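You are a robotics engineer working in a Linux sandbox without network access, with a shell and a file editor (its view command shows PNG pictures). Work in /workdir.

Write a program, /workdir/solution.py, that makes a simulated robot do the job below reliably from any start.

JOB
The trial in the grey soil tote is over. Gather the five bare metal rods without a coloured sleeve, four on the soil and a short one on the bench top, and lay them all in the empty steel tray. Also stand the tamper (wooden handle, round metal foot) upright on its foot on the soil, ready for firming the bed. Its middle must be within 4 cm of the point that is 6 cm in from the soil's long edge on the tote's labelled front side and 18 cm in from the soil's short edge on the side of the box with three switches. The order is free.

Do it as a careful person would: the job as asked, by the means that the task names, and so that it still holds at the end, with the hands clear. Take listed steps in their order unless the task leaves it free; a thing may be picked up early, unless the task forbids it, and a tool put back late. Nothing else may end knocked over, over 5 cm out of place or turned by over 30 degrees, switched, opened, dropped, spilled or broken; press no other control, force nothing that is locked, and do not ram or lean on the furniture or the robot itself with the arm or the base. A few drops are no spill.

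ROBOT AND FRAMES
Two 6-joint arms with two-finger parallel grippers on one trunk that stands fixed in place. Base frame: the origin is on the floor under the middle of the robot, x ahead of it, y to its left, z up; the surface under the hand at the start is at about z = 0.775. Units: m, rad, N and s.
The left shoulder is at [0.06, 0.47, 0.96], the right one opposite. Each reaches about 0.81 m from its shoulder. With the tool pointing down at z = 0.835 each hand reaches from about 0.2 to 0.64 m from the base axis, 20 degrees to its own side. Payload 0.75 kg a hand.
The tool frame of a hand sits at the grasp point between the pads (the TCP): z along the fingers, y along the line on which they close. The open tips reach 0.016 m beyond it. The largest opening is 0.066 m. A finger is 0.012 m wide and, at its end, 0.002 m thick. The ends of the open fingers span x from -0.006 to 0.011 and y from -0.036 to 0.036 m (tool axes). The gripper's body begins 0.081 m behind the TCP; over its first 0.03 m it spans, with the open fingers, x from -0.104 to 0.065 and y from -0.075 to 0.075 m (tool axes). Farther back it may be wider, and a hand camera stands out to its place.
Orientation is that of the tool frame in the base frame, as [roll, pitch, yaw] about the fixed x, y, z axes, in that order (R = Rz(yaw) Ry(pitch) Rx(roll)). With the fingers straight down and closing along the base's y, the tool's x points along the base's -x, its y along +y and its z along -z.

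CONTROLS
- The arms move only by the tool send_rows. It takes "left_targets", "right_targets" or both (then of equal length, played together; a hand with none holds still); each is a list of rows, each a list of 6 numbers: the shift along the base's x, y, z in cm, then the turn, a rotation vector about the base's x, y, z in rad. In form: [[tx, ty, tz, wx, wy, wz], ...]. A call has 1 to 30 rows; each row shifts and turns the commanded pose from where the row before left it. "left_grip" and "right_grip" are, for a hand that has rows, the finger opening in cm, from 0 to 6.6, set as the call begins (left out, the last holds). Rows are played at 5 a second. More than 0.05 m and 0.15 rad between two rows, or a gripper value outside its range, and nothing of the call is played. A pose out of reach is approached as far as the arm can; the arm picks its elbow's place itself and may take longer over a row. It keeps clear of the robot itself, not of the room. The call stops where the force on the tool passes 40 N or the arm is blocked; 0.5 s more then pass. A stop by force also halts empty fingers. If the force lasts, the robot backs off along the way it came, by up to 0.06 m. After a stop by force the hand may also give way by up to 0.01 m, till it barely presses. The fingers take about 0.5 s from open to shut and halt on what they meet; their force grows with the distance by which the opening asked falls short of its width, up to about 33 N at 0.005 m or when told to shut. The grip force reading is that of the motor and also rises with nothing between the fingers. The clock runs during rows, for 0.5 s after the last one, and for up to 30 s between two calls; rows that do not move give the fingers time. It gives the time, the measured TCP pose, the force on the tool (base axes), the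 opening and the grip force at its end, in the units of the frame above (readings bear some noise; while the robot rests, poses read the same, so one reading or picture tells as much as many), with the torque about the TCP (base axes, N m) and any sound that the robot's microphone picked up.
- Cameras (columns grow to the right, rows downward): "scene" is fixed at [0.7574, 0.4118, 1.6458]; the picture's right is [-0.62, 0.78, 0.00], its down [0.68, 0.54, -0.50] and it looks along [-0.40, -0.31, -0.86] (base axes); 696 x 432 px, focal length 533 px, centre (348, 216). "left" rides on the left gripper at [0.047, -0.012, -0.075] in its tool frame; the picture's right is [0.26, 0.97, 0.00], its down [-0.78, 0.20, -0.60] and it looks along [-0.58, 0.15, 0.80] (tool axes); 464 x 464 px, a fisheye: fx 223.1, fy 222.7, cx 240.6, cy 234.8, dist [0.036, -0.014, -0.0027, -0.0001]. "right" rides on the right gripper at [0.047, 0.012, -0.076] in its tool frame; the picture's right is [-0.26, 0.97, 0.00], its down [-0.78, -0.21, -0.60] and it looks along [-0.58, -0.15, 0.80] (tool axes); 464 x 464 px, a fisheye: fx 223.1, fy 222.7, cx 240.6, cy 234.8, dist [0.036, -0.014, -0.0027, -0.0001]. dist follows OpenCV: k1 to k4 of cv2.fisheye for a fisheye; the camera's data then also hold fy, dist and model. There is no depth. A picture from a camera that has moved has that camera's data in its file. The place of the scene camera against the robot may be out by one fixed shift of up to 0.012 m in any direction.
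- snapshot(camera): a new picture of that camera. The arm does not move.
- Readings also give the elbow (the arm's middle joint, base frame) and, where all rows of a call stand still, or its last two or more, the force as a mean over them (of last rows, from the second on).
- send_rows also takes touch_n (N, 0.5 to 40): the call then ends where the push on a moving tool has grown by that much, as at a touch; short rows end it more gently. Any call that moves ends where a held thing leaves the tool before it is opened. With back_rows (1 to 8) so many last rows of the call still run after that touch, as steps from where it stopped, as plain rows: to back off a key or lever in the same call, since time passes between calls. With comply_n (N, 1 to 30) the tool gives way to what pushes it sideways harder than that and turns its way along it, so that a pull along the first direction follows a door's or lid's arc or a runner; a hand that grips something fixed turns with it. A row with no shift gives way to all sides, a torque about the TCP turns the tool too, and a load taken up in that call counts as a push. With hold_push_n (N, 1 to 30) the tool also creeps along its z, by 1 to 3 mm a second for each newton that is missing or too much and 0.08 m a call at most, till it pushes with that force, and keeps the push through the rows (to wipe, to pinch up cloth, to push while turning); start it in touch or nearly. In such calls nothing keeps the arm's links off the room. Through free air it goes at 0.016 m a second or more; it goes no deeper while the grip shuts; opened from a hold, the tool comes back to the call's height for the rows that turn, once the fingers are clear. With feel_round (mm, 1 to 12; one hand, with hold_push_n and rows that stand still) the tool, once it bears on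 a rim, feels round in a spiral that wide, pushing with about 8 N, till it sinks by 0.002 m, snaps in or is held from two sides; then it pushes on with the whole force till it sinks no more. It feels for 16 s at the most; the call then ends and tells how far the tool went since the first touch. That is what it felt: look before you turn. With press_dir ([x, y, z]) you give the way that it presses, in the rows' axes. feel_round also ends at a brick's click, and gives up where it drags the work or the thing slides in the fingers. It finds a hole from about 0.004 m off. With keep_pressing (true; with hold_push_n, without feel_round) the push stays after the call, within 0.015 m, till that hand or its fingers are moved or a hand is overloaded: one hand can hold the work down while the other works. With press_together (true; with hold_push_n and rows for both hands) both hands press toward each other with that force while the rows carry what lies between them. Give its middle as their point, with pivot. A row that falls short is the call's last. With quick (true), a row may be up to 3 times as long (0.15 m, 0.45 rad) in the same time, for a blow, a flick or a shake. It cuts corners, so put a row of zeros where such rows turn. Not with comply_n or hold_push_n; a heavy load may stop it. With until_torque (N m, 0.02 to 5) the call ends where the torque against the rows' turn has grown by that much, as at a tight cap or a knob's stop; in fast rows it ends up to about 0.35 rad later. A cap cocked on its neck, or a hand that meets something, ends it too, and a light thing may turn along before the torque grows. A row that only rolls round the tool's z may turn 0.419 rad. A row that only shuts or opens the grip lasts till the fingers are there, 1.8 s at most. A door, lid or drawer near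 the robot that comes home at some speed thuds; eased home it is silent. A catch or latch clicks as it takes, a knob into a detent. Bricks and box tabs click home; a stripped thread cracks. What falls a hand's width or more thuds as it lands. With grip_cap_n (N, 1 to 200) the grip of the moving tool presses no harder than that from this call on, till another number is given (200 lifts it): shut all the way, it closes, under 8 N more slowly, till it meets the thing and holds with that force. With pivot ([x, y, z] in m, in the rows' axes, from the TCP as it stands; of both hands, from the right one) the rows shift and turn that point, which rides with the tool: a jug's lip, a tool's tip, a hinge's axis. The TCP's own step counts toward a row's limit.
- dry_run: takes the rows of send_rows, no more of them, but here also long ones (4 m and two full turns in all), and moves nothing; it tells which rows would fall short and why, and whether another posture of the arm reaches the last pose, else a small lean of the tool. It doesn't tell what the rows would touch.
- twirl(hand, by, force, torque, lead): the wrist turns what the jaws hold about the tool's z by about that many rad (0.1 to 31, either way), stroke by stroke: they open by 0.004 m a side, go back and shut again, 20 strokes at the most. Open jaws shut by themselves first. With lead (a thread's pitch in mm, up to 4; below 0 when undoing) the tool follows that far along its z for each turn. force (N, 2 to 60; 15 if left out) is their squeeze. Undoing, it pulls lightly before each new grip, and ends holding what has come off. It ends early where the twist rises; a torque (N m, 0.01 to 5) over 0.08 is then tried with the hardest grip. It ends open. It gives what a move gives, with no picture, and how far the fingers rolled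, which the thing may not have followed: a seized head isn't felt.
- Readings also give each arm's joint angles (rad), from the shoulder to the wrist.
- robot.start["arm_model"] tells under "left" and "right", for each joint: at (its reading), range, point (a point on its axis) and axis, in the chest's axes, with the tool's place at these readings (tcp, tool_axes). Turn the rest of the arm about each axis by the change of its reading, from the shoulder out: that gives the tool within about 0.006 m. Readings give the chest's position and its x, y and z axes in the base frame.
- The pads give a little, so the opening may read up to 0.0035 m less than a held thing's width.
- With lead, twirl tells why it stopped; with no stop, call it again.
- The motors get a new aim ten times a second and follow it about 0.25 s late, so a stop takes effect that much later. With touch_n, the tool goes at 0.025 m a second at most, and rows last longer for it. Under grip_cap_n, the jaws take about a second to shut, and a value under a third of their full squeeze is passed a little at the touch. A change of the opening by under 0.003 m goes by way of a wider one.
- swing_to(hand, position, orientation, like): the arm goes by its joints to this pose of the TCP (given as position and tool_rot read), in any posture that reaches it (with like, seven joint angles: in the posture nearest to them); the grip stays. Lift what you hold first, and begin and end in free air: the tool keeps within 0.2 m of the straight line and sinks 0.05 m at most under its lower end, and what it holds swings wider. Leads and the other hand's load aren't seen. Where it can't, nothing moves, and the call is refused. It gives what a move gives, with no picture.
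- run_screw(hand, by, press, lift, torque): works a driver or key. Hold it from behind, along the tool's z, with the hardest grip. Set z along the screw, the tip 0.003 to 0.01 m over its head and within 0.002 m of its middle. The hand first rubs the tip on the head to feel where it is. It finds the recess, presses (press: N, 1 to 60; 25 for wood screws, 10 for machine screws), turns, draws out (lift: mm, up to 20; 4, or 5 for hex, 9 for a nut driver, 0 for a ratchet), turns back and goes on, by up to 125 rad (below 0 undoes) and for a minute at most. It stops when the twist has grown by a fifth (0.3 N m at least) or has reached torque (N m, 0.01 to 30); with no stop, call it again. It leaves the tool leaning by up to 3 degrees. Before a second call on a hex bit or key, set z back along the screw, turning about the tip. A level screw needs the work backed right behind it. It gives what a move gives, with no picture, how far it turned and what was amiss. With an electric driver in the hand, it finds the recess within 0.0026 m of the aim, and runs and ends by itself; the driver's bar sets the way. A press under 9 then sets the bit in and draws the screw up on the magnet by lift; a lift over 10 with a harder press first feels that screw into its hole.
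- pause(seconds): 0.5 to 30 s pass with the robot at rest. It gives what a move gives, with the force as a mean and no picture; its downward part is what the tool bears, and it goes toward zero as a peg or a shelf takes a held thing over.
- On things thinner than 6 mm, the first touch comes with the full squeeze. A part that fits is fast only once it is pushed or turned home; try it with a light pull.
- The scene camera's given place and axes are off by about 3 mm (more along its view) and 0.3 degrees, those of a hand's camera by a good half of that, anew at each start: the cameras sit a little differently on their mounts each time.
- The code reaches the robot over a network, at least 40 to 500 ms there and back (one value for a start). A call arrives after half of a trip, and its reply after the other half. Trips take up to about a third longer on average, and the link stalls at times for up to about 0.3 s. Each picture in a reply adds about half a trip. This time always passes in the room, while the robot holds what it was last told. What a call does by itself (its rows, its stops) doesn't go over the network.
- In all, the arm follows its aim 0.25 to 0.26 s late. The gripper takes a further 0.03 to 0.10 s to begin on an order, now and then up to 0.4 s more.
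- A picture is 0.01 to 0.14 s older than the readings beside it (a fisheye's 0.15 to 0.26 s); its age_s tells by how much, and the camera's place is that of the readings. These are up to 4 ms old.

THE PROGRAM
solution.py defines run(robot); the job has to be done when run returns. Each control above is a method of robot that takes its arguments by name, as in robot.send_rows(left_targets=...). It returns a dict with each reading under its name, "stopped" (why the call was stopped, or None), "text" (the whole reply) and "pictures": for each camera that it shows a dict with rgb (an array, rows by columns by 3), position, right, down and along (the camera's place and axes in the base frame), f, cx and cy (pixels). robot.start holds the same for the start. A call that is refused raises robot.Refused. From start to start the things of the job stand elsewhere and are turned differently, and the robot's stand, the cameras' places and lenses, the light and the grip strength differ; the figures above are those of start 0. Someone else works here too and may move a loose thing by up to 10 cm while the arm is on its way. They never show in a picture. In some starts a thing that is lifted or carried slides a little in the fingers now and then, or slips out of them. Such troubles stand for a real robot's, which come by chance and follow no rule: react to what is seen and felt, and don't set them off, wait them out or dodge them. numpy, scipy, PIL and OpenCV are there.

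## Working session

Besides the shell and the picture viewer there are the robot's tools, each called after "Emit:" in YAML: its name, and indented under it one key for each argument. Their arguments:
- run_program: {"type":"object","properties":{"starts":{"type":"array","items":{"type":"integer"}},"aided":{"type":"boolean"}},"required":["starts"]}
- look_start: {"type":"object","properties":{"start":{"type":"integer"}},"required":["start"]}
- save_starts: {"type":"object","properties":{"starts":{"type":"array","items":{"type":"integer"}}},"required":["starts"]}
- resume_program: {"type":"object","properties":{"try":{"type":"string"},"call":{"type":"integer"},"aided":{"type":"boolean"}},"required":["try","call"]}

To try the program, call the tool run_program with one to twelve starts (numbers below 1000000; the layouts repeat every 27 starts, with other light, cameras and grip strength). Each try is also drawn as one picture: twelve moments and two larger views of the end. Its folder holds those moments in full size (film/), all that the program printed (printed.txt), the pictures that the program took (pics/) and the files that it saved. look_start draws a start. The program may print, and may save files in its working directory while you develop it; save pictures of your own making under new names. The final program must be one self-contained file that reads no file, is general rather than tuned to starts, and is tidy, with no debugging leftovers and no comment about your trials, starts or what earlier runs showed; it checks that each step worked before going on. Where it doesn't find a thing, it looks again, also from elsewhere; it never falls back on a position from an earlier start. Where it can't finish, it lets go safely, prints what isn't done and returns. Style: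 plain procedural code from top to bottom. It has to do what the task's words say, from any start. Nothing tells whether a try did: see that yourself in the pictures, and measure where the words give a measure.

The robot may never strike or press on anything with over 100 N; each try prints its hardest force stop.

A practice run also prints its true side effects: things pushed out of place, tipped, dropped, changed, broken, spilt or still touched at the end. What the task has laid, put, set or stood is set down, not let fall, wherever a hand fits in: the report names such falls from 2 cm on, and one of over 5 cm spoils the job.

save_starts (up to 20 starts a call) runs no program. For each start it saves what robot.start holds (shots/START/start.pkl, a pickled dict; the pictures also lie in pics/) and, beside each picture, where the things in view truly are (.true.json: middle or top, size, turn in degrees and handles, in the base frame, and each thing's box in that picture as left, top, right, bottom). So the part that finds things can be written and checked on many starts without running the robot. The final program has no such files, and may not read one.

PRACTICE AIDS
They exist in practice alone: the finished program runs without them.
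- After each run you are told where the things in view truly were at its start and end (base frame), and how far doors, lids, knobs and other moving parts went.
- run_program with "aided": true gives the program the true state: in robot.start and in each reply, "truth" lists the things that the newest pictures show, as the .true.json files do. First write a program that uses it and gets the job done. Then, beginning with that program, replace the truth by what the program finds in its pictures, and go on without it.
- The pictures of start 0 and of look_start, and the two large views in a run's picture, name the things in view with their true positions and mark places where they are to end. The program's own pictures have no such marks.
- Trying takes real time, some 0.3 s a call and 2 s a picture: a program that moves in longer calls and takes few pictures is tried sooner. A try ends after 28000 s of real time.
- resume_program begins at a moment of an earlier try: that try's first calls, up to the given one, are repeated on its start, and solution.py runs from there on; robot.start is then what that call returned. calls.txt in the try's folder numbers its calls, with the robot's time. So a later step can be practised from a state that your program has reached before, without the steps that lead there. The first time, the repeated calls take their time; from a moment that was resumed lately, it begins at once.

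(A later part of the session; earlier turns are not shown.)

View /workdir/runs/015_start16/film.png

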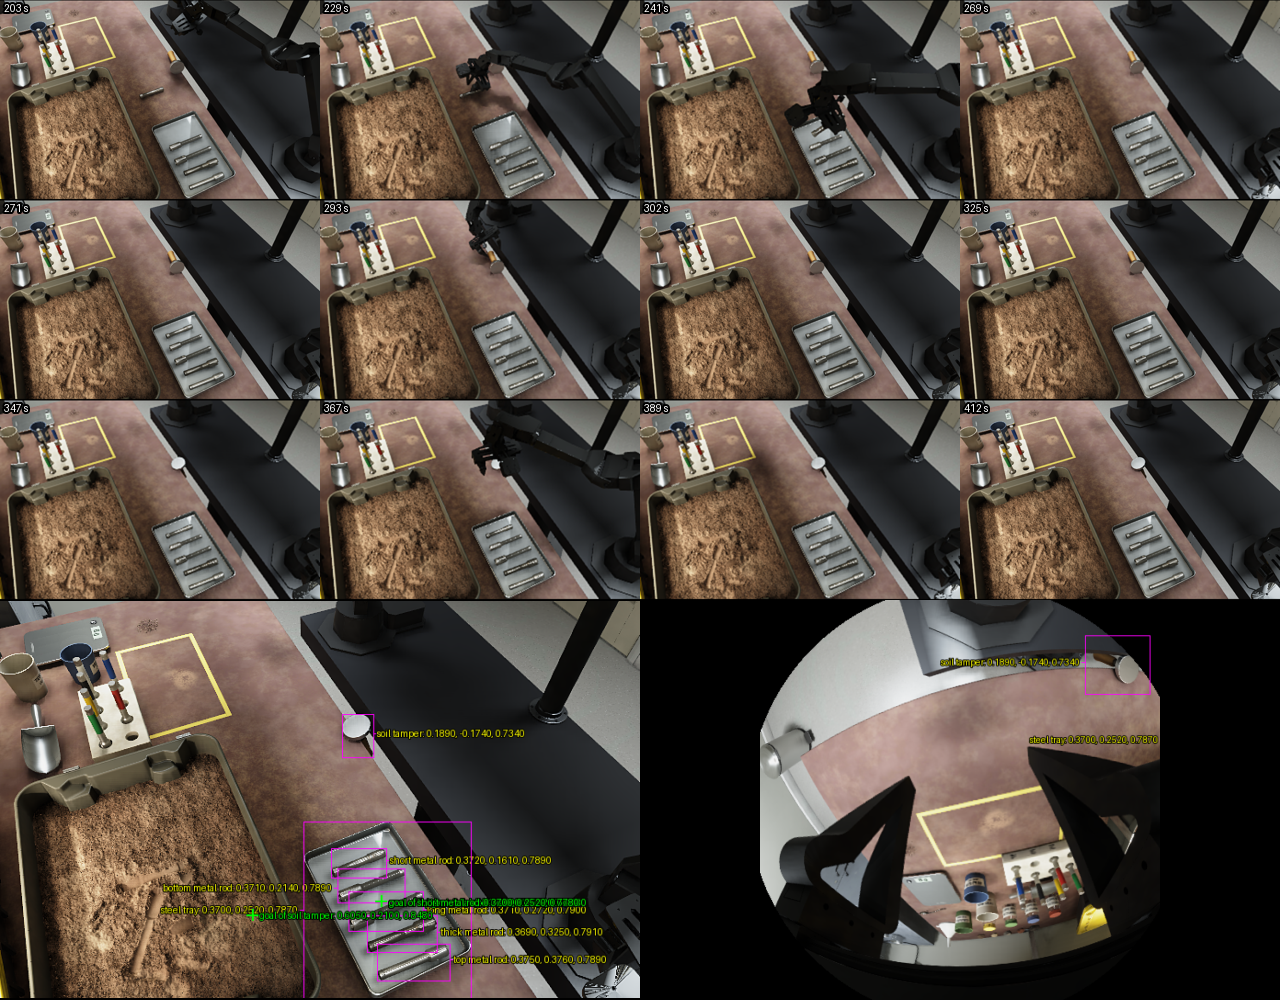

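```bash
cd /workdir && wc -l src/*.py && cat src/a_head.py src/b_geom.py src/f_arm.py
```

```text
   56 src/a_head.py
  151 src/b_geom.py
   88 src/c_find.py
  200 src/d_rods.py
   73 src/e_register.py
  183 src/f_arm.py
  249 src/g_plan.py
  441 src/h_job.py
   36 src/x_dev.py
 1477 total
"""Gather the bare rods into the steel tray and stand the tamper on the soil."""
import cv2
import numpy as np
from scipy.optimize import least_squares, linear_sum_assignment
from scipy.spatial.transform import Rotation

# Sizes of the things (m).  A rounded rectangle is (half length, half width, corner radius).
BENCH = 0.775
SOIL = BENCH + 0.073
SOIL_GRAIN = SOIL - 0.004            # the height at which the soil's texture shows
RIM = BENCH + 0.122
TOTE_RIM = (0.200, 0.300, 0.045)     # the tote's x runs from its labelled front to its back
TOTE_BASE = (0.193, 0.294, 0.045)
TOTE_MOUTH = (0.192, 0.270, 0.030)
TOTE_BED = (0.191, 0.263, 0.030)
SOIL_EDGES = (0.195, 0.295)
TAMPER_GOAL = np.array([0.06 - SOIL_EDGES[0], SOIL_EDGES[1] - 0.18])     # in the tote's frame
TRAY_FLOOR = BENCH + 0.003
TRAY_TOP = BENCH + 0.025
TRAY_RIM = (0.150, 0.100, 0.020)
TRAY_BASE = (0.146, 0.096, 0.018)
ROD_COUNT, ROD_LENGTH = 5, 0.125
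SURE_LENGTH = 0.07                   # a shorter piece of metal may be something else
ROD_AXIS = 0.010                     # a lying rod's axis above what it lies on
SHAFT = 0.0085
FOOT_RADIUS, FOOT_HEIGHT = 0.035, 0.012
HANDLE_RADIUS, HANDLE_FROM, TAMPER_HEIGHT = 0.015, 0.048, 0.135
LYING_SLANT, LYING_GRIP = 1.73, 0.021     # a lying tamper: its axis from upright, its gripped point over the ground
UP = np.array([0.0, 0.0, 1.0])
NOWHERE = np.array([9.0, 9.0, 0.0])   # the place of a tray that has not been found

# The robot.  A pose is (x, y, z, yaw, roll, pitch) of the TCP: with all angles zero the fingers point down and close
# along y; pitch tips them toward the heading yaw and roll leans them about that heading.
SHOULDER = {'left': np.array([0.06, 0.47, 0.96]), 'right': np.array([0.06, -0.47, 0.96])}
UPPER_ARM, FOREARM, HAND_LENGTH = 0.306, 0.300, 0.200
EASY_REACH, FULL_REACH = 0.565, 0.596       # shoulder to wrist
PARKED = {'left': np.array([0.27, 0.58, 1.08, 0, 0, 0]), 'right': np.array([0.27, -0.55, 1.08, 0, 0, 0])}
LOOKOUTS = (('left', (-0.12, 0.1)), ('left', (-0.35, -0.12)), ('left', (-0.35, 0.3)), ('right', (-0.35, -0.35)),
            ('right', (-0.35, -0.65)), ('right', (-0.15, -0.15)), ('left', (-0.35, 0.6)))     # in the tote's frame
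WIDE_OPEN, ROD_OPENING = 0.066, 0.029
PAD = np.array([0.005, 0.0, 0.007])         # where a rod's axis lies between the pads, in tool axes
HANDLE_PAD = np.array([0.003, 0.0, -0.004])  # and where the tamper's handle does
HANDLE_GRIP = 0.100                         # the height at which the handle is gripped
HEADROOM = 0.04
PICTURE_AGE = 0.5                           # s by which a hand camera's picture may lag
STILL = [0.0] * 6
FORBIDDEN = 20                              # the cost of a pose that must not be used
DETOUR = 5                                  # the cost of setting a thing down on the bench on its way
MOST_STEPS, MOST_MISSES = 24, 4             # carries in all; failed tries of a hand at one spot

# The hand's outlines (x, z) in tool axes: a finger, then the body's parts, each with its half width in y.
FINGER = ((-0.004, 0.016), (0.011, 0.016), (0.028, -0.045), (0.02, -0.081), (-0.02, -0.081), (-0.026, -0.045))
HAND_PARTS = ((((0.055, -0.069), (0.065, -0.083), (0.049, -0.095), (0.039, -0.081)), 0.024),
              (((-0.022, -0.081), (0.022, -0.081), (0.022, -0.111), (-0.022, -0.111)), 0.075),
              (((-0.06, -0.103), (-0.1, -0.086), (-0.11, -0.11), (-0.07, -0.13), (-0.02, -0.125)), 0.024),
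              (((-0.028, -0.111), (0.028, -0.111), (0.035, -0.23), (-0.035, -0.23)), 0.04))


# ---------------------------------------------------------------- geometry

def heading(yaw):
    return np.stack([np.cos(yaw), np.sin(yaw)], -1)


def across(yaw):
    return np.stack([-np.sin(yaw), np.cos(yaw)], -1)


def unit(vectors):
    return vectors / np.linalg.norm(vectors, axis=-1, keepdims=True)


def wrap(angle, period=2 * np.pi):
    return (angle + period / 2) % period - period / 2


def to_local(points, place):
    """Coordinates of points in the frame of a place (x, y, yaw)."""
    x, y = points[..., 0] - place[0], points[..., 1] - place[1]
    return np.stack([x * np.cos(place[2]) + y * np.sin(place[2]), y * np.cos(place[2]) - x * np.sin(place[2])], -1)


def to_world(local, place):
    return place[:2] + local[..., :1] * heading(place[2]) + local[..., 1:2] * across(place[2])


def outside(points, place, shape):
    """Signed distance from points to a rounded rectangle, negative inside it."""
    local = np.abs(to_local(points, place))
    x, y = local[..., 0] - shape[0] + shape[2], local[..., 1] - shape[1] + shape[2]
    return np.sqrt(np.maximum(x, 0) ** 2 + np.maximum(y, 0) ** 2) + np.minimum(np.maximum(x, y), 0) - shape[2]


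def outline(shape, per_side):
    """Points and outward normals round a rounded rectangle."""
    core = np.array(shape[:2]) - shape[2]
    corners = core * np.array([[1, -1], [1, 1], [-1, 1], [-1, -1], [1, -1]])
    points, angles = [], []
    for side in range(4):
        count = per_side[side % 2]
        share = (np.arange(count)[:, None] + 0.5) / max(count, 1)
        points += list(corners[side] + share * (corners[side + 1] - corners[side])) + [corners[side + 1]] * 4
        angles += [side * np.pi / 2] * count + list((side + np.arange(0.125, 1, 0.25)) * np.pi / 2)
    normals = heading(np.array(angles))
    return np.array(points) + shape[2] * normals, normals


def best_place(score, start, spans, steps, rounds):
    """Grid search for the highest score, narrowed round by round.  Gives the place and its score."""
    best, spans, steps = np.array(start, float), np.array(spans, float), np.array(steps, float)
    for _ in range(rounds):
        axes = [mid + step * np.arange(-round(span / step), round(span / step) + 1)
                for mid, span, step in zip(best, spans, steps)]
        places = np.stack(np.meshgrid(*axes, indexing='ij'), -1).reshape(-1, len(best))
        scores = np.concatenate([score(places[k:k + 4000]) for k in range(0, len(places), 4000)])
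        best = places[np.argmax(scores)]
        spans, steps = np.minimum(spans, 1.5 * steps), steps / 2
    return best, scores.max()


# ---------------------------------------------------------------- pictures

def project(picture, points):
    """Pixels at which a picture shows these points."""
    local = (points - picture['position']) @ picture['axes'].T
    radius = np.hypot(local[..., 0], local[..., 1]) + 1e-9
    if picture.get('model') == 'fisheye':
        angle = np.arctan2(radius, local[..., 2])
        scale = angle * np.polyval(np.r_[picture['dist'][::-1], 1], angle ** 2) / radius
    else:
        scale = 1 / np.maximum(local[..., 2], 1e-3)
    focal = np.array([picture['f'], picture.get('fy', picture['f'])])
    return (np.array([picture['cx'], picture['cy']]) + focal * local[..., :2] * scale[..., None]).astype(np.float32)


def sample(image, pixels):
    flat = pixels.reshape(-1, 2).astype(np.float32)
    padded = np.pad(flat, ((0, -len(flat) % 1000), (0, 0))).reshape(-1, 1000, 2)
    values = cv2.remap(image, padded, None, cv2.INTER_LINEAR)
    return values.reshape((-1,) + image.shape[2:])[:len(flat)].reshape(pixels.shape[:-1] + image.shape[2:])


def colour_cast(picture):
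    """The redness that grey things and brown things (bench, soil) have in this camera."""
    rgb = cv2.GaussianBlur(picture['rgb'].astype(np.float32), (0, 0), 0.8)
    lit = rgb[(rgb[..., 1] > 45) & (rgb[..., 1] < 220)]
    red = np.clip((lit[:, 0] - lit[:, 1]) / (lit[:, 0] + lit[:, 1] + 10), -0.12, 0.2)
    grey, brown = np.percentile(red, [5, 95])
    for _ in range(10):
        split = (grey + brown) / 2
        grey, brown = np.median(red[red < split]), np.median(red[red >= split])
    yellow = (lit[:, 1] - lit[:, 2]) / (lit[:, 1] + lit[:, 2] + 10)
    return grey, brown, np.median(yellow[red >= split])


def prepared(picture, cast):
    """A picture with its axes and its maps: brown, wood, lit (neither black nor off the picture) and log."""
    rgb = cv2.GaussianBlur(picture['rgb'].astype(np.float32), (0, 0), 0.7)
    red = (rgb[..., 0] - rgb[..., 1]) / (rgb[..., 0] + rgb[..., 1] + 10)
    yellow = (rgb[..., 1] - rgb[..., 2]) / (rgb[..., 1] + rgb[..., 2] + 10)
    brown = np.clip((red - cast[0]) / (cast[1] - cast[0]), 0, 1)
    wood = np.clip((yellow - cast[2] - 0.07) / 0.07, 0, 1) * np.clip(2 * brown - 0.6, 0, 1)
    return dict(picture, position=np.array(picture['position'], float),
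                axes=np.array([picture['right'], picture['down'], picture['along']], float),
                brown=brown.astype(np.float32), wood=wood.astype(np.float32),
                lit=(rgb.max(-1) > 8).astype(np.float32), log=np.log(picture['rgb'].astype(np.float32) + 12))


def behind_fingers(picture, points):
    """Which of these points a hand camera's own fingers hide."""
    eye, gap = picture['eye_in_hand'], picture['gap']
    sight = (points - picture['position']) @ picture['hand_axes']
    reach = (0.011 - eye[0]) / np.minimum(sight[..., 0], -1e-6)
    beside, depth = np.abs(eye[1] + reach * sight[..., 1]) - gap / 2, eye[2] + reach * sight[..., 2]
    outer = np.maximum(0.022 - 0.62 * beside, -0.018)
    return (depth < np.minimum(outer, 0.036 + 3 * beside)) & (beside > -0.018) | (depth < -0.07)


def top_view(picture, middle, half, z, step):
    """The picture as seen straight from above on the level plane at z."""
    xs, ys = [mid + np.arange(-span, span + step / 2, step) for mid, span in zip(middle, half)]
    points = np.stack(np.meshgrid(xs, ys, [z], indexing='ij'), -1)[:, :, 0]
    pixels = project(picture, points)
    view = {name: sample(picture[name], pixels) for name in ('brown', 'wood', 'lit', 'log')}
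    view['lit'] = view['lit'] > 0.99
    if 'hand_axes' in picture:
        view['lit'] &= ~behind_fingers(picture, points) & (unit(picture['position'] - points)[..., 2] > 0.35)
        view['lit'] &= np.linalg.norm(pixels - [picture['cx'], picture['cy']], axis=-1) < 1.05 * picture['f']
    return dict(view, points=points, origin=points[0, 0, :2], step=step, z=z, eye=picture['position'])


def at(view, image, points):
    return sample(image, ((points[..., :2] - view['origin']) / view['step'])[..., ::-1])


def slide(points, eye, z_from, z_to):
    """Where the lines of sight through points at one height pass another height."""
    return eye[:2] + (points[..., :2] - eye[:2]) * (eye[2] - z_to) / (eye[2] - z_from)


def clear_of_tote(view, tote):
    """For each point of a top view: by how much its line of sight misses the tote's walls."""
    def distance(z, shape):
        return outside(slide(view['points'], view['eye'], view['z'], z), tote, shape)
    if view['z'] > SOIL - 0.02:
        return -np.maximum(distance(RIM, TOTE_MOUTH), distance(SOIL, TOTE_BED))
    return np.minimum.reduce([distance(z, TOTE_RIM) for z in np.linspace(max(view['z'], BENCH), RIM, 4)])


# ---------------------------------------------------------------- the arms

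def tool_axes(poses):
    return Rotation.from_euler('ZXY', poses[..., 3:] * [1, 1, -1]).as_matrix() * [-1, 1, -1]


def bearing(arm, points):
    offset = points[..., :2] - SHOULDER[arm['side']][:2]
    return np.arctan2(offset[..., 1], offset[..., 0])


def within_turn(arm, points, yaw):
    """The same yaw, counted the way that the wrist can turn to it."""
    return bearing(arm, points) + wrap(yaw - bearing(arm, points))


def posture(arm, poses):
    """For true poses: the distance from shoulder to wrist, and the wrist's three joint angles."""
    axes = tool_axes(poses)
    wrist = poses[..., :3] - HAND_LENGTH * axes[..., 2] - arm['wrist_offset']
    to_wrist = wrist - SHOULDER[arm['side']]
    reach = np.linalg.norm(to_wrist, axis=-1)
    at_wrist = np.arccos(np.clip((reach ** 2 + FOREARM ** 2 - UPPER_ARM ** 2) / (2 * reach * FOREARM), -1, 1))
    dip = at_wrist - np.arcsin(to_wrist[..., 2] / reach)
    forearm = Rotation.from_euler('yz', np.stack([dip, bearing(arm, wrist)], -1)).as_matrix()
    hand = np.swapaxes(forearm, -1, -2) @ axes
    return (reach, np.arctan2(hand[..., 1, 2], -hand[..., 2, 2]), np.arccos(np.clip(hand[..., 0, 2], -1, 1)),
            np.arctan2(hand[..., 0, 1], -hand[..., 0, 0]))


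def strain(arm, poses):
    """How awkward poses are for the arm: 0 when easy, over 1 when not to be relied on."""
    reach, swivel, bend, spin = posture(arm, poses)
    limits = [(reach - EASY_REACH) / (FULL_REACH - EASY_REACH), (0.325 - reach) / 0.06, (np.abs(swivel) - 1.6) / 0.6,
              (0.55 - bend) / 0.25, (bend - 1.95) / 0.15, (np.abs(spin) - 2.6) / 0.3]
    return np.clip(np.maximum.reduce(limits), 0, None)


def take_readings(arm, reply):
    """Note a reply's readings, and the hand's true pose by the shift and the wrist's slack that were last seen."""
    side = arm['side']
    position = np.array(reply[side + '_position'], float)
    read_axes = Rotation.from_euler('xyz', reply[side + '_tool_rot']).as_matrix()
    forearm = unit(position - HAND_LENGTH * read_axes[:, 2] - reply[side + '_elbow'])
    hinges = np.c_[forearm, unit(np.cross(forearm, read_axes[:, 2])), read_axes[:, 2]]
    axes = Rotation.from_rotvec(hinges @ arm['slack']).as_matrix() @ read_axes
    yaw, roll, pitch = Rotation.from_matrix(axes * [-1, 1, -1]).as_euler('ZXY') * [1, 1, -1]
    arm.update(read_position=position, read_axes=read_axes, hinges=hinges,
               pose=np.r_[position + arm['offset'], within_turn(arm, position, yaw), roll, pitch],
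               wrist_offset=arm['offset'] - HAND_LENGTH * (axes - read_axes)[:, 2],
               gap=reply[side + '_finger_gap'], bearing_force=reply[side + '_contact_force'][2])


def between(start, goal, shares):
    """Poses on the way from one pose to another.  The hand's lean changes evenly in the room, whatever its yaw does."""
    poses = start + shares[:, None] * (goal - start)
    ends = tool_axes(np.array([start, goal]))[..., 2]
    pointing = ends[0] + shares[:, None] * (ends[1] - ends[0])
    poses[:, 4] = np.arctan2((pointing[:, :2] * across(poses[:, 3])).sum(-1), -pointing[:, 2])
    poses[:, 5] = np.arcsin((unit(pointing)[:, :2] * heading(poses[:, 3])).sum(-1))
    return poses


def steps_of(poses):
    """The shifts and turns from each pose to the next."""
    axes = tool_axes(poses)
    return np.diff(poses[:, :3], axis=0), Rotation.from_matrix(axes[1:] @ np.swapaxes(axes[:-1], 1, 2)).as_rotvec()


def rows_through(poses, pace):
    """Rows that lead through these poses at about pace metres a row, easing in and out."""
    path = np.vstack([poses[:1]] + [between(a, b, np.linspace(0.05, 1, 20)) for a, b in zip(poses, poses[1:])])
    shifts, turns = [np.linalg.norm(steps, axis=1) for steps in steps_of(path)]
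    effort = np.r_[0, np.cumsum(np.maximum(shifts / pace, turns / min(0.12, 5 * pace)) + 1e-9)]
    share = np.linspace(0, 1, int(effort[-1]) + 2)
    moments = effort[-1] * (0.7 * share + 0.15 * (1 - np.cos(np.pi * share)))
    shifts, turns = steps_of(np.array([np.interp(moments, effort, column) for column in path.T]).T)
    return np.c_[100 * shifts, turns].tolist()


def play(robot, arm, rows, grip=None, **options):
    """Send rows.  Tells whether they all ran, with the load still in the hand."""
    if grip is not None:
        options[arm['side'] + '_grip'] = 100 * float(np.clip(grip, 0, WIDE_OPEN))
    for first in range(0, len(rows), 30):
        reply = robot.send_rows(**{arm['side'] + '_targets': rows[first:first + 30]}, **options)
        take_readings(arm, reply)
        dev_move(arm, reply, rows, options)  # DEV
        if arm['load'] and (arm['gap'] < 0.006 or 'left the tool' in str(reply['stopped'])):
            print('The load slipped out of the fingers.')
            arm.update(load=[], slipped=True)
            return False
        if reply['stopped']:
            return False
    return True


def glide(robot, arm, goals, pace=0.03, grip=None):
    """Move from where the hand is through these poses.  Tells whether it ran to the end."""
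    return play(robot, arm, rows_through(np.array([arm['pose'], *goals]), pace) + [STILL], grip)


def set_fingers(robot, arm, gap):
    return play(robot, arm, [STILL] * 2, gap)


def settle(robot, arm, goal, level, height, grip=None):
    """Move to a pose and make up for what the soft joints leave undone.  Tells whether the hand got there."""
    stops = 0
    for _ in range(5):
        miss = goal - arm['pose']
        if (np.linalg.norm(miss[:2]) < level and abs(miss[2]) < height and np.abs(miss[3:]).max() < 0.03 + 4 * level
                and (grip is None or abs(arm['gap'] - grip) < 0.003)):
            return True
        stops += not glide(robot, arm, [goal], 0.018, grip)
        if stops > 1 or arm['slipped']:
            return False
    miss = goal - arm['pose']
    return np.linalg.norm(miss[:2]) < level + 0.004 and abs(miss[2]) < height + 0.01


def travel(robot, arm, world, goal, grip=None, may_lean=1.0):
    """Go over everything to a pose in free air, making sure of the height first.  Tells whether the hand got there."""
    pace = 0.025 if arm['load'] else 0.035
    for _ in range(3):
        way = plan_way(arm, world, goal, may_lean)
        done, going = 0, True
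        for stop in (0, np.argmax(way[:, 2] > way[:, 2].max() - 0.01)):
            if going and stop >= done and way[stop, 2] > arm['pose'][2] + 0.01:
                going = glide(robot, arm, way[done:stop + 1], pace) and settle(robot, arm, way[stop], 0.02, 0.015)
                done = stop + 1
        if going and glide(robot, arm, [*way[done:], goal], pace, grip) and settle(robot, arm, goal, 0.012, 0.015):
            return True
        if arm['slipped']:
            break
    return False


def sink(robot, arm, goal):
    """Go down to a pose, or till the fingertips bear on something.  Gives how far above the pose the hand stays."""
    for _ in range(3):
        before = arm['pose'][2]
        ran = glide(robot, arm, [goal], 0.01)
        if not ran or arm['pose'][2] < goal[2] + 0.004 or arm['bearing_force'] > 9 or before - arm['pose'][2] < 0.002:
            break
    return arm['pose'][2] - goal[2]


def touch_down(robot, arm, z):
    """Let the hand sink gently till it bears on something, at about height z if nothing is in the way."""
    for _ in range(3):
        before = arm['pose'][2]
        count = int(np.clip((before - z) / 0.003, 0, 20)) + 6
        if not play(robot, arm, [STILL] * count, hold_push_n=6, press_dir=[0, 0, -1]):
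            return False
        if arm['pose'][2] < z + 0.002 or before - arm['pose'][2] < 0.002:
            break
    return True


def hand_picture(robot, arm, world):
    """Look through the hand's camera and learn from the picture where the hand truly is."""
    reply = robot.pause(seconds=PICTURE_AGE)
    take_readings(arm, reply)
    picture = prepared(robot.snapshot(camera=arm['side'])['pictures'][arm['side']], arm['cast'])
    eye, hand_axes = (picture['position'] - arm['read_position']) @ arm['read_axes'], tool_axes(arm['pose'])
    picture.update(position=arm['pose'][:3] + hand_axes @ eye, axes=picture['axes'] @ arm['read_axes'] @ hand_axes.T,
                   hand_axes=hand_axes, eye_in_hand=eye, gap=arm['gap'], located=False)
    for centre, radius in arm['load']:
        pixel = project(picture, arm['pose'][:3] + hand_axes @ centre)
        size = 1.15 * picture['f'] * np.arcsin(min((radius + 0.003) / np.linalg.norm(centre - eye), 1))
        cv2.circle(picture['lit'], tuple(int(value) for value in pixel), int(size), 0, -1)
    found = register(picture, world['scene'], world['tote'], 0.025 if arm['located'] else 0.06)
    if found is not None:
        picture = dict(found, located=True)
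        turn = Rotation.from_matrix(picture['hand_axes'] @ arm['read_axes'].T).as_rotvec()
        arm.update(offset=picture['position'] - picture['hand_axes'] @ eye - arm['read_position'],
                   slack=np.linalg.solve(arm['hinges'], turn), located=True)
        take_readings(arm, reply)
    dev_look(arm, picture, world, found is not None)  # DEV
    return picture
```

```bash
cd /workdir && cat src/g_plan.py
```

```text
# ---------------------------------------------------------------- choosing poses

def wires(corners, ends):
    """Points on the edges of a prism in tool axes: corners (x, z), and for each corner its two ends in y."""
    faces = [np.c_[np.array(corners)[:, 0], np.broadcast_to(y, len(corners)), np.array(corners)[:, 1]] for y in ends]
    pairs = [pair for face in faces for pair in zip(face, np.roll(face, 1, axis=0))] + list(zip(*faces))
    return np.vstack([np.linspace(a, b, 1 + int(np.linalg.norm(b - a) / 0.008), endpoint=False) for a, b in pairs])


def finger_points(gap):
    thickness = np.interp(np.array(FINGER)[:, 1], [-0.064, 0.016], [0.038, 0.003])
    return np.vstack([wires(FINGER, (side * gap / 2, side * (gap / 2 + thickness))) for side in (-1, 1)])


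def body_points():
    return np.vstack([wires(corners, (-half, half)) for corners, half in HAND_PARTS])


def placed(poses, points):
    return poses[:, None, :3] + points @ np.swapaxes(tool_axes(poses), 1, 2)


def beside_or_over(level, height):
    """Distance from a column, given the level distance from its side and the height over its top."""
    return np.hypot(np.maximum(level, 0), np.maximum(height, 0)) + np.minimum(np.maximum(level, height), 0)


def room_at(points, world):
    """Least distance of each set of points from the tote's walls, the tray's rim and the tamper."""
    z = points[..., 2]
    wall = np.maximum(outside(points, world['tote'], TOTE_RIM), -outside(points, world['tote'], TOTE_MOUTH))
    rim = np.abs(outside(points, world['tray'], TRAY_RIM) + 0.003) - 0.003
    room = np.minimum(beside_or_over(wall, z - RIM), beside_or_over(rim, z - TRAY_TOP))
    if world['tamper'] is not None:
        for centre, radius in tamper_balls(world['tamper'])[::2]:
            level = np.linalg.norm(points[..., :2] - centre[:2], axis=-1)
            room = np.minimum(room, beside_or_over(level - radius, z - centre[2] - radius - 0.008))
    return room.min(-1)


def ground_under(points, world):
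    in_tote = outside(points, world['tote'], TOTE_MOUTH) < 0
    return np.where(in_tote, SOIL, np.where(outside(points, world['tray'], TRAY_RIM) < 0, TRAY_FLOOR, BENCH))


def crowding(poses, world, gap):
    """How tight the room is for the hand at these poses: 0 when free, over 1 when it may touch something."""
    body, fingers = placed(poses, body_points()), placed(poses, finger_points(gap))
    body_room = np.minimum(room_at(body, world), (body[..., 2] - ground_under(body, world)).min(-1) - 0.006)
    return np.clip(np.maximum((0.02 - body_room) / 0.016, 1 - room_at(fingers, world) / 0.012), 0, None)


def grid(*axes):
    return [values.ravel() for values in np.meshgrid(*axes, indexing='ij')]


def penalty(level):
    """Cost of a strain or a crowding: slight while well under 1, forbidding beyond."""
    return np.clip(level, 0, None) ** 2 + FORBIDDEN * (level > 1)


def cheapest(poses, costs, world, gap):
    """The best of the poses and its cost.  Their crowding is worked out for the promising ones only."""
    order = np.argsort(costs)
    best, best_cost = order[0], np.inf
    for first in range(0, len(order), 200):
        chosen = order[first:first + 200]
        if costs[chosen[0]] >= min(best_cost, FORBIDDEN):
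            break
        totals = costs[chosen] + penalty(crowding(poses[chosen], world, gap))
        if totals.min() < best_cost:
            best, best_cost = chosen[np.argmin(totals)], totals.min()
    return poses[best], best_cost


def above(poses, height):
    return poses + [0, 0, height, 0, 0, 0]


def reach_cost(arm, poses, lift):
    return penalty(np.maximum(strain(arm, poses), strain(arm, above(poses, lift))))


def raised(arm, pose, z, may_lean):
    """The pose above this one at height z, leaning as much more as the arm needs to get there."""
    roll, pitch = grid(np.linspace(-0.45, 0.45, 19) * may_lean, np.linspace(-0.4, 0.4, 17) * may_lean)
    poses = np.r_[pose[:2], z, pose[3:]] + np.c_[np.zeros((len(roll), 4)), roll, pitch]
    return poses[np.argmin(strain(arm, poses) ** 2 + roll ** 2 + 1.5 * pitch ** 2)]


def poses_at_rod(arm, spots, ground, yaw, roll, pitch):
    """Poses with the pads round a rod's axis at these spots and the lowest fingertip on the ground."""
    poses = np.c_[spots, np.zeros(len(spots)), within_turn(arm, spots, yaw), roll, pitch]
    poses[:, :2] -= (tool_axes(poses) @ PAD)[:, :2]
    tips = np.array([[x, y, z] for x, z in FINGER if z > 0 for y in (-0.012, 0.012)])
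    poses[:, 2] = ground - placed(poses, tips)[..., 2].min(-1)
    return poses


def rod_lines(middles, yaw, length):
    return middles[:, None] + np.linspace(-0.5, 0.5, 9)[:, None] * length * heading(yaw)[:, None]


def spacing(lines, rods):
    """Least level distance of each set of points from the axes of these rods."""
    return np.min([rod_distance(lines, rod).min(-1) for rod in rods] + [np.ones(len(lines))], axis=0)


def misses_near(world, side, spot):
    """The grasps with which a hand has failed at this spot."""
    return [grasp for hand, place, grasp in world['misses'] if hand == side and np.linalg.norm(place[:2] - spot[:2]) < 0.025]


def tried_cost(arm, world, spot, poses):
    """The cost of poses for being like those that have failed at this spot."""
    return sum(2 * np.exp(-(((poses[:, 3:] - grasp[3:]) / 0.15) ** 2).sum(1)) for grasp in misses_near(world, arm['side'], spot))


def neighbours(world, rod):
    return [other for other in world['loose'] + world['laid'] if not same_rod(other, rod)]


def plan_rod_grasp(arm, world, rod, opening, near=None):
    """The pose in which to grip a rod, near its middle and clear of its head, and the cost of that pose."""
    flip, shift, roll, lean = grid([0, 1], np.linspace(-0.012, 0.036, 13), np.linspace(-0.45, 0.45, 11),
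                                   np.linspace(-0.9, 0.9, 37))
    spots = rod['place'][:2] + shift[:, None] * heading(rod['place'][2])
    poses = poses_at_rod(arm, spots, rod['ground'], rod['place'][2] + np.pi * flip, roll, np.where(flip, -lean, lean))
    clear_of_head = 0.06 - rod['length'] / 2 + 0.016 * np.tan(np.clip(lean, 0, None))
    tips = spots[:, None] + np.array([[-0.5], [0.5]]) * opening * across(rod['place'][2])
    costs = (1.5 * reach_cost(arm, poses, 0.06) + lean ** 2 + 5 * roll ** 2 + (shift / 0.03) ** 2
             + (np.maximum(clear_of_head - shift, 0) / 0.008) ** 2 + 0.03 * (poses[:, 3] - bearing(arm, spots)) ** 2
             + 2 * np.clip((0.014 - spacing(tips, neighbours(world, rod))) / 0.008, 0, 1.2) ** 2
             + tried_cost(arm, world, rod['place'], poses))
    if near is not None:
        costs += 3 * (np.abs(poses[:, 3] - near[3]) > 1)
    return cheapest(poses, costs, world, opening)


def bench_spots(world):
    """Free spots on the bench in front of the tote, and the cost of leaving a thing there for the left hand."""
    back, aside = grid(np.arange(0.1, 0.28, 0.03), np.arange(-0.27, 0.31, 0.03))
    spots = to_world(np.c_[-TOTE_RIM[0] - back, aside], world['tote'])
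    room = np.minimum.reduce([outside(spots, world['tray'], TRAY_RIM), to_local(spots, world['edge'])[:, 0],
                              spacing(spots[:, None], world['loose'])])
    for centre, radius in tamper_balls(world['tamper']) if world['tamper'] else []:
        room = np.minimum(room, np.linalg.norm(spots - centre[:2], axis=1) - radius - 0.02)
    far = np.linalg.norm(spots - SHOULDER['left'][:2], axis=1)
    costs = DETOUR + np.clip((far - 0.52) / 0.07, 0, None) ** 2 + np.clip((0.11 - room) / 0.04, 0, None) ** 2
    return spots[room > 0.065], costs[room > 0.065]


def tray_spots(world, length):
    """Middles and yaws with which a rod fits into the tray, and their costs.  The tray fills from its near end."""
    tray = world['tray']
    quarter, along, aside = grid(range(4), np.linspace(-0.108, 0.108, 55), np.linspace(-0.06, 0.06, 9))
    middles, yaw = to_world(np.c_[along, aside], tray), tray[2] + quarter * np.pi / 2
    lines = rod_lines(middles, yaw, length)
    fill = np.sign(heading(tray[2]) @ [0.5, -1])
    costs = (penalty((0.026 + outside(lines, tray, TRAY_BASE).max(-1)) / 0.018)
             + 3 * np.clip((0.048 - spacing(lines, world['laid'] + world['loose'])) / 0.026, 0, 1.2) ** 2
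             + 4 * (0.11 + fill * along)
             + np.where(quarter % 2, (aside / 0.03) ** 2 + 0.5 * (wrap(along, 0.048) / 0.024) ** 2, 2))
    return [values[costs < FORBIDDEN] for values in (middles, yaw, costs)]


def plan_lay(arm, world, held):
    """The pose in which to lay the held rod into the tray or, failing that, on the bench, and the cost of that pose."""
    spots, detour = bench_spots(world)
    spot, quarter = grid(np.arange(len(spots)), range(4))
    plans = []
    for ground, (middles, yaw, fit) in ((TRAY_FLOOR, tray_spots(world, held['length'])),
                                        (BENCH, (spots[spot], quarter * np.pi / 2 - 0.8, detour[spot] + DETOUR))):
        if len(middles) and not any(cost < 2 * DETOUR for _, cost in plans):
            k, roll, ease = grid(np.arange(len(middles)), np.linspace(-0.3, 0.3, 5), [0, 0.1, 0.2, 0.3])
            poses = poses_at_rod(arm, middles[k] + held['shift'] * heading(yaw[k]), ground, yaw[k], roll,
                                 held['pitch'] - np.sign(held['pitch']) * ease)
            costs = (fit[k] + reach_cost(arm, poses, 0.1) + 3 * roll ** 2 + 8 * ease ** 2
                     + 0.08 * (poses[:, 3] - bearing(arm, poses)) ** 2)
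            plans.append(cheapest(poses, costs, world, ROD_OPENING + 0.006))
    return min(plans, key=lambda plan: plan[1])


def tamper_goal(world):
    return np.r_[to_world(TAMPER_GOAL, world['tote']), SOIL]


def plan_standing(arm, world, foot, pitch):
    """The pose in which to stand the held tamper at its goal or, failing that, on the bench, and the cost of that pose.

    foot is the place of its foot in tool axes, pitch the hand's pitch with which it hangs upright.
    """
    spots, detour = bench_spots(world)
    feet, fit = np.vstack([tamper_goal(world), np.c_[spots, np.full(len(spots), BENCH)]]), np.r_[0, detour]
    k, turn, ease = grid(np.arange(len(feet)), np.linspace(-2.7, 2.7, 37), [0, 0.12, 0.24])
    poses = np.c_[feet[k], bearing(arm, feet[k]) + turn, 0 * turn, pitch - np.sign(pitch) * ease]
    poses[:, :3] += FOOT_RADIUS * np.sin(ease)[:, None] * UP - tool_axes(poses) @ foot
    return cheapest(poses, fit[k] + reach_cost(arm, poses, 0.08) + 0.2 * turn ** 2 + 30 * ease ** 2, world, WIDE_OPEN)


def plan_tamper_grasp(arm, world):
    """The pose in which to grip the tamper's handle so that it can then be stood up, and the cost of that pose."""
    tamper, rest = world['tamper'], dict(world, tamper=None)
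    grip = tamper['foot'] + HANDLE_GRIP * tamper['axis']
    if tamper['lying']:
        way, roll, lean = grid([1, -1], np.linspace(-0.6, 0.6, 13), np.linspace(0.2, 1.1, 10))
        yaw = within_turn(arm, grip, np.arctan2(way * tamper['axis'][1], way * tamper['axis'][0]))
        pitch, upright, costs = -way * lean, way * (LYING_SLANT - lean), 3 * roll ** 2
    else:
        turn, pitch = grid(np.linspace(-1.2, 1.2, 17), np.linspace(0.2, 1.2, 11))
        yaw, roll, upright, costs = bearing(arm, grip) + turn, 0 * turn, pitch, turn ** 2
    poses = np.c_[np.tile(grip, (len(yaw), 1)), yaw, roll, pitch]
    poses[:, :3] -= tool_axes(poses) @ HANDLE_PAD
    poses[:, 2] += np.maximum(tamper['ground'] - placed(poses, finger_points(0.04))[..., 2].min(-1), 0)
    onward = {angle: plan_standing(arm, rest, HANDLE_PAD + HANDLE_GRIP * np.array([np.sin(angle), 0, np.cos(angle)]),
                                   angle)[1] for angle in set(upright)}
    costs = costs + 1.5 * reach_cost(arm, poses, 0.07) + 0.5 * pitch ** 2 + [onward[angle] for angle in upright]
    costs += tried_cost(arm, world, tamper['foot'], poses)
    return cheapest(poses, costs, rest, WIDE_OPEN)


def plan_way(arm, world, goal, may_lean):
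    """Poses along the lowest way to a goal on which the hand and its load pass well over everything."""
    points = np.vstack([body_points()[::3], finger_points(WIDE_OPEN)[::3]]
                       + [centre + radius * np.vstack([np.eye(3), -np.eye(3)]) for centre, radius in arm['load']])
    length = np.linalg.norm((goal - arm['pose'])[:2]) + 0.1 * np.linalg.norm((goal - arm['pose'])[3:])
    shares = np.linspace(0, 1, 2 + int(length / 0.035))
    line = between(arm['pose'], goal, shares)
    slopes = np.maximum(length * (np.abs(shares[:, None] - shares) - shares[1]), 0)
    way = line
    for _ in range(12):
        way = np.array([raised(arm, pose, z, may_lean) for pose, z in zip(line, way[:, 2])])
        hand = placed(way, points)
        room = np.minimum(room_at(hand, world), (hand[..., 2] - ground_under(hand, world)).min(-1) - 0.01)
        if room.min() > HEADROOM - 0.004:
            break
        wanted = np.where(room < HEADROOM, way[:, 2] + np.minimum(HEADROOM + 0.004 - room, 0.04), 0)
        way[:, 2] = np.maximum(way[:, 2], (wanted - slopes).max(axis=1))
    return way


def view_pose(arm, spot, z, yaws):
    """A pose from which the hand's camera looks down on a spot, as nearly from above it as the arm gets with ease."""
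    yaw, back = grid(yaws, np.linspace(0, 0.4, 21))
    spots = spot[:2] + 0.04 * heading(yaw) - back[:, None] * heading(bearing(arm, spot))
    poses = np.c_[spots, 0 * yaw + z, within_turn(arm, spots, yaw), 0 * yaw, 0 * yaw - 0.1]
    return poses[np.argmin(4 * strain(arm, poses) ** 2 + (back / 0.06) ** 2 + 0.3 * np.abs(poses[:, 3]))]
```

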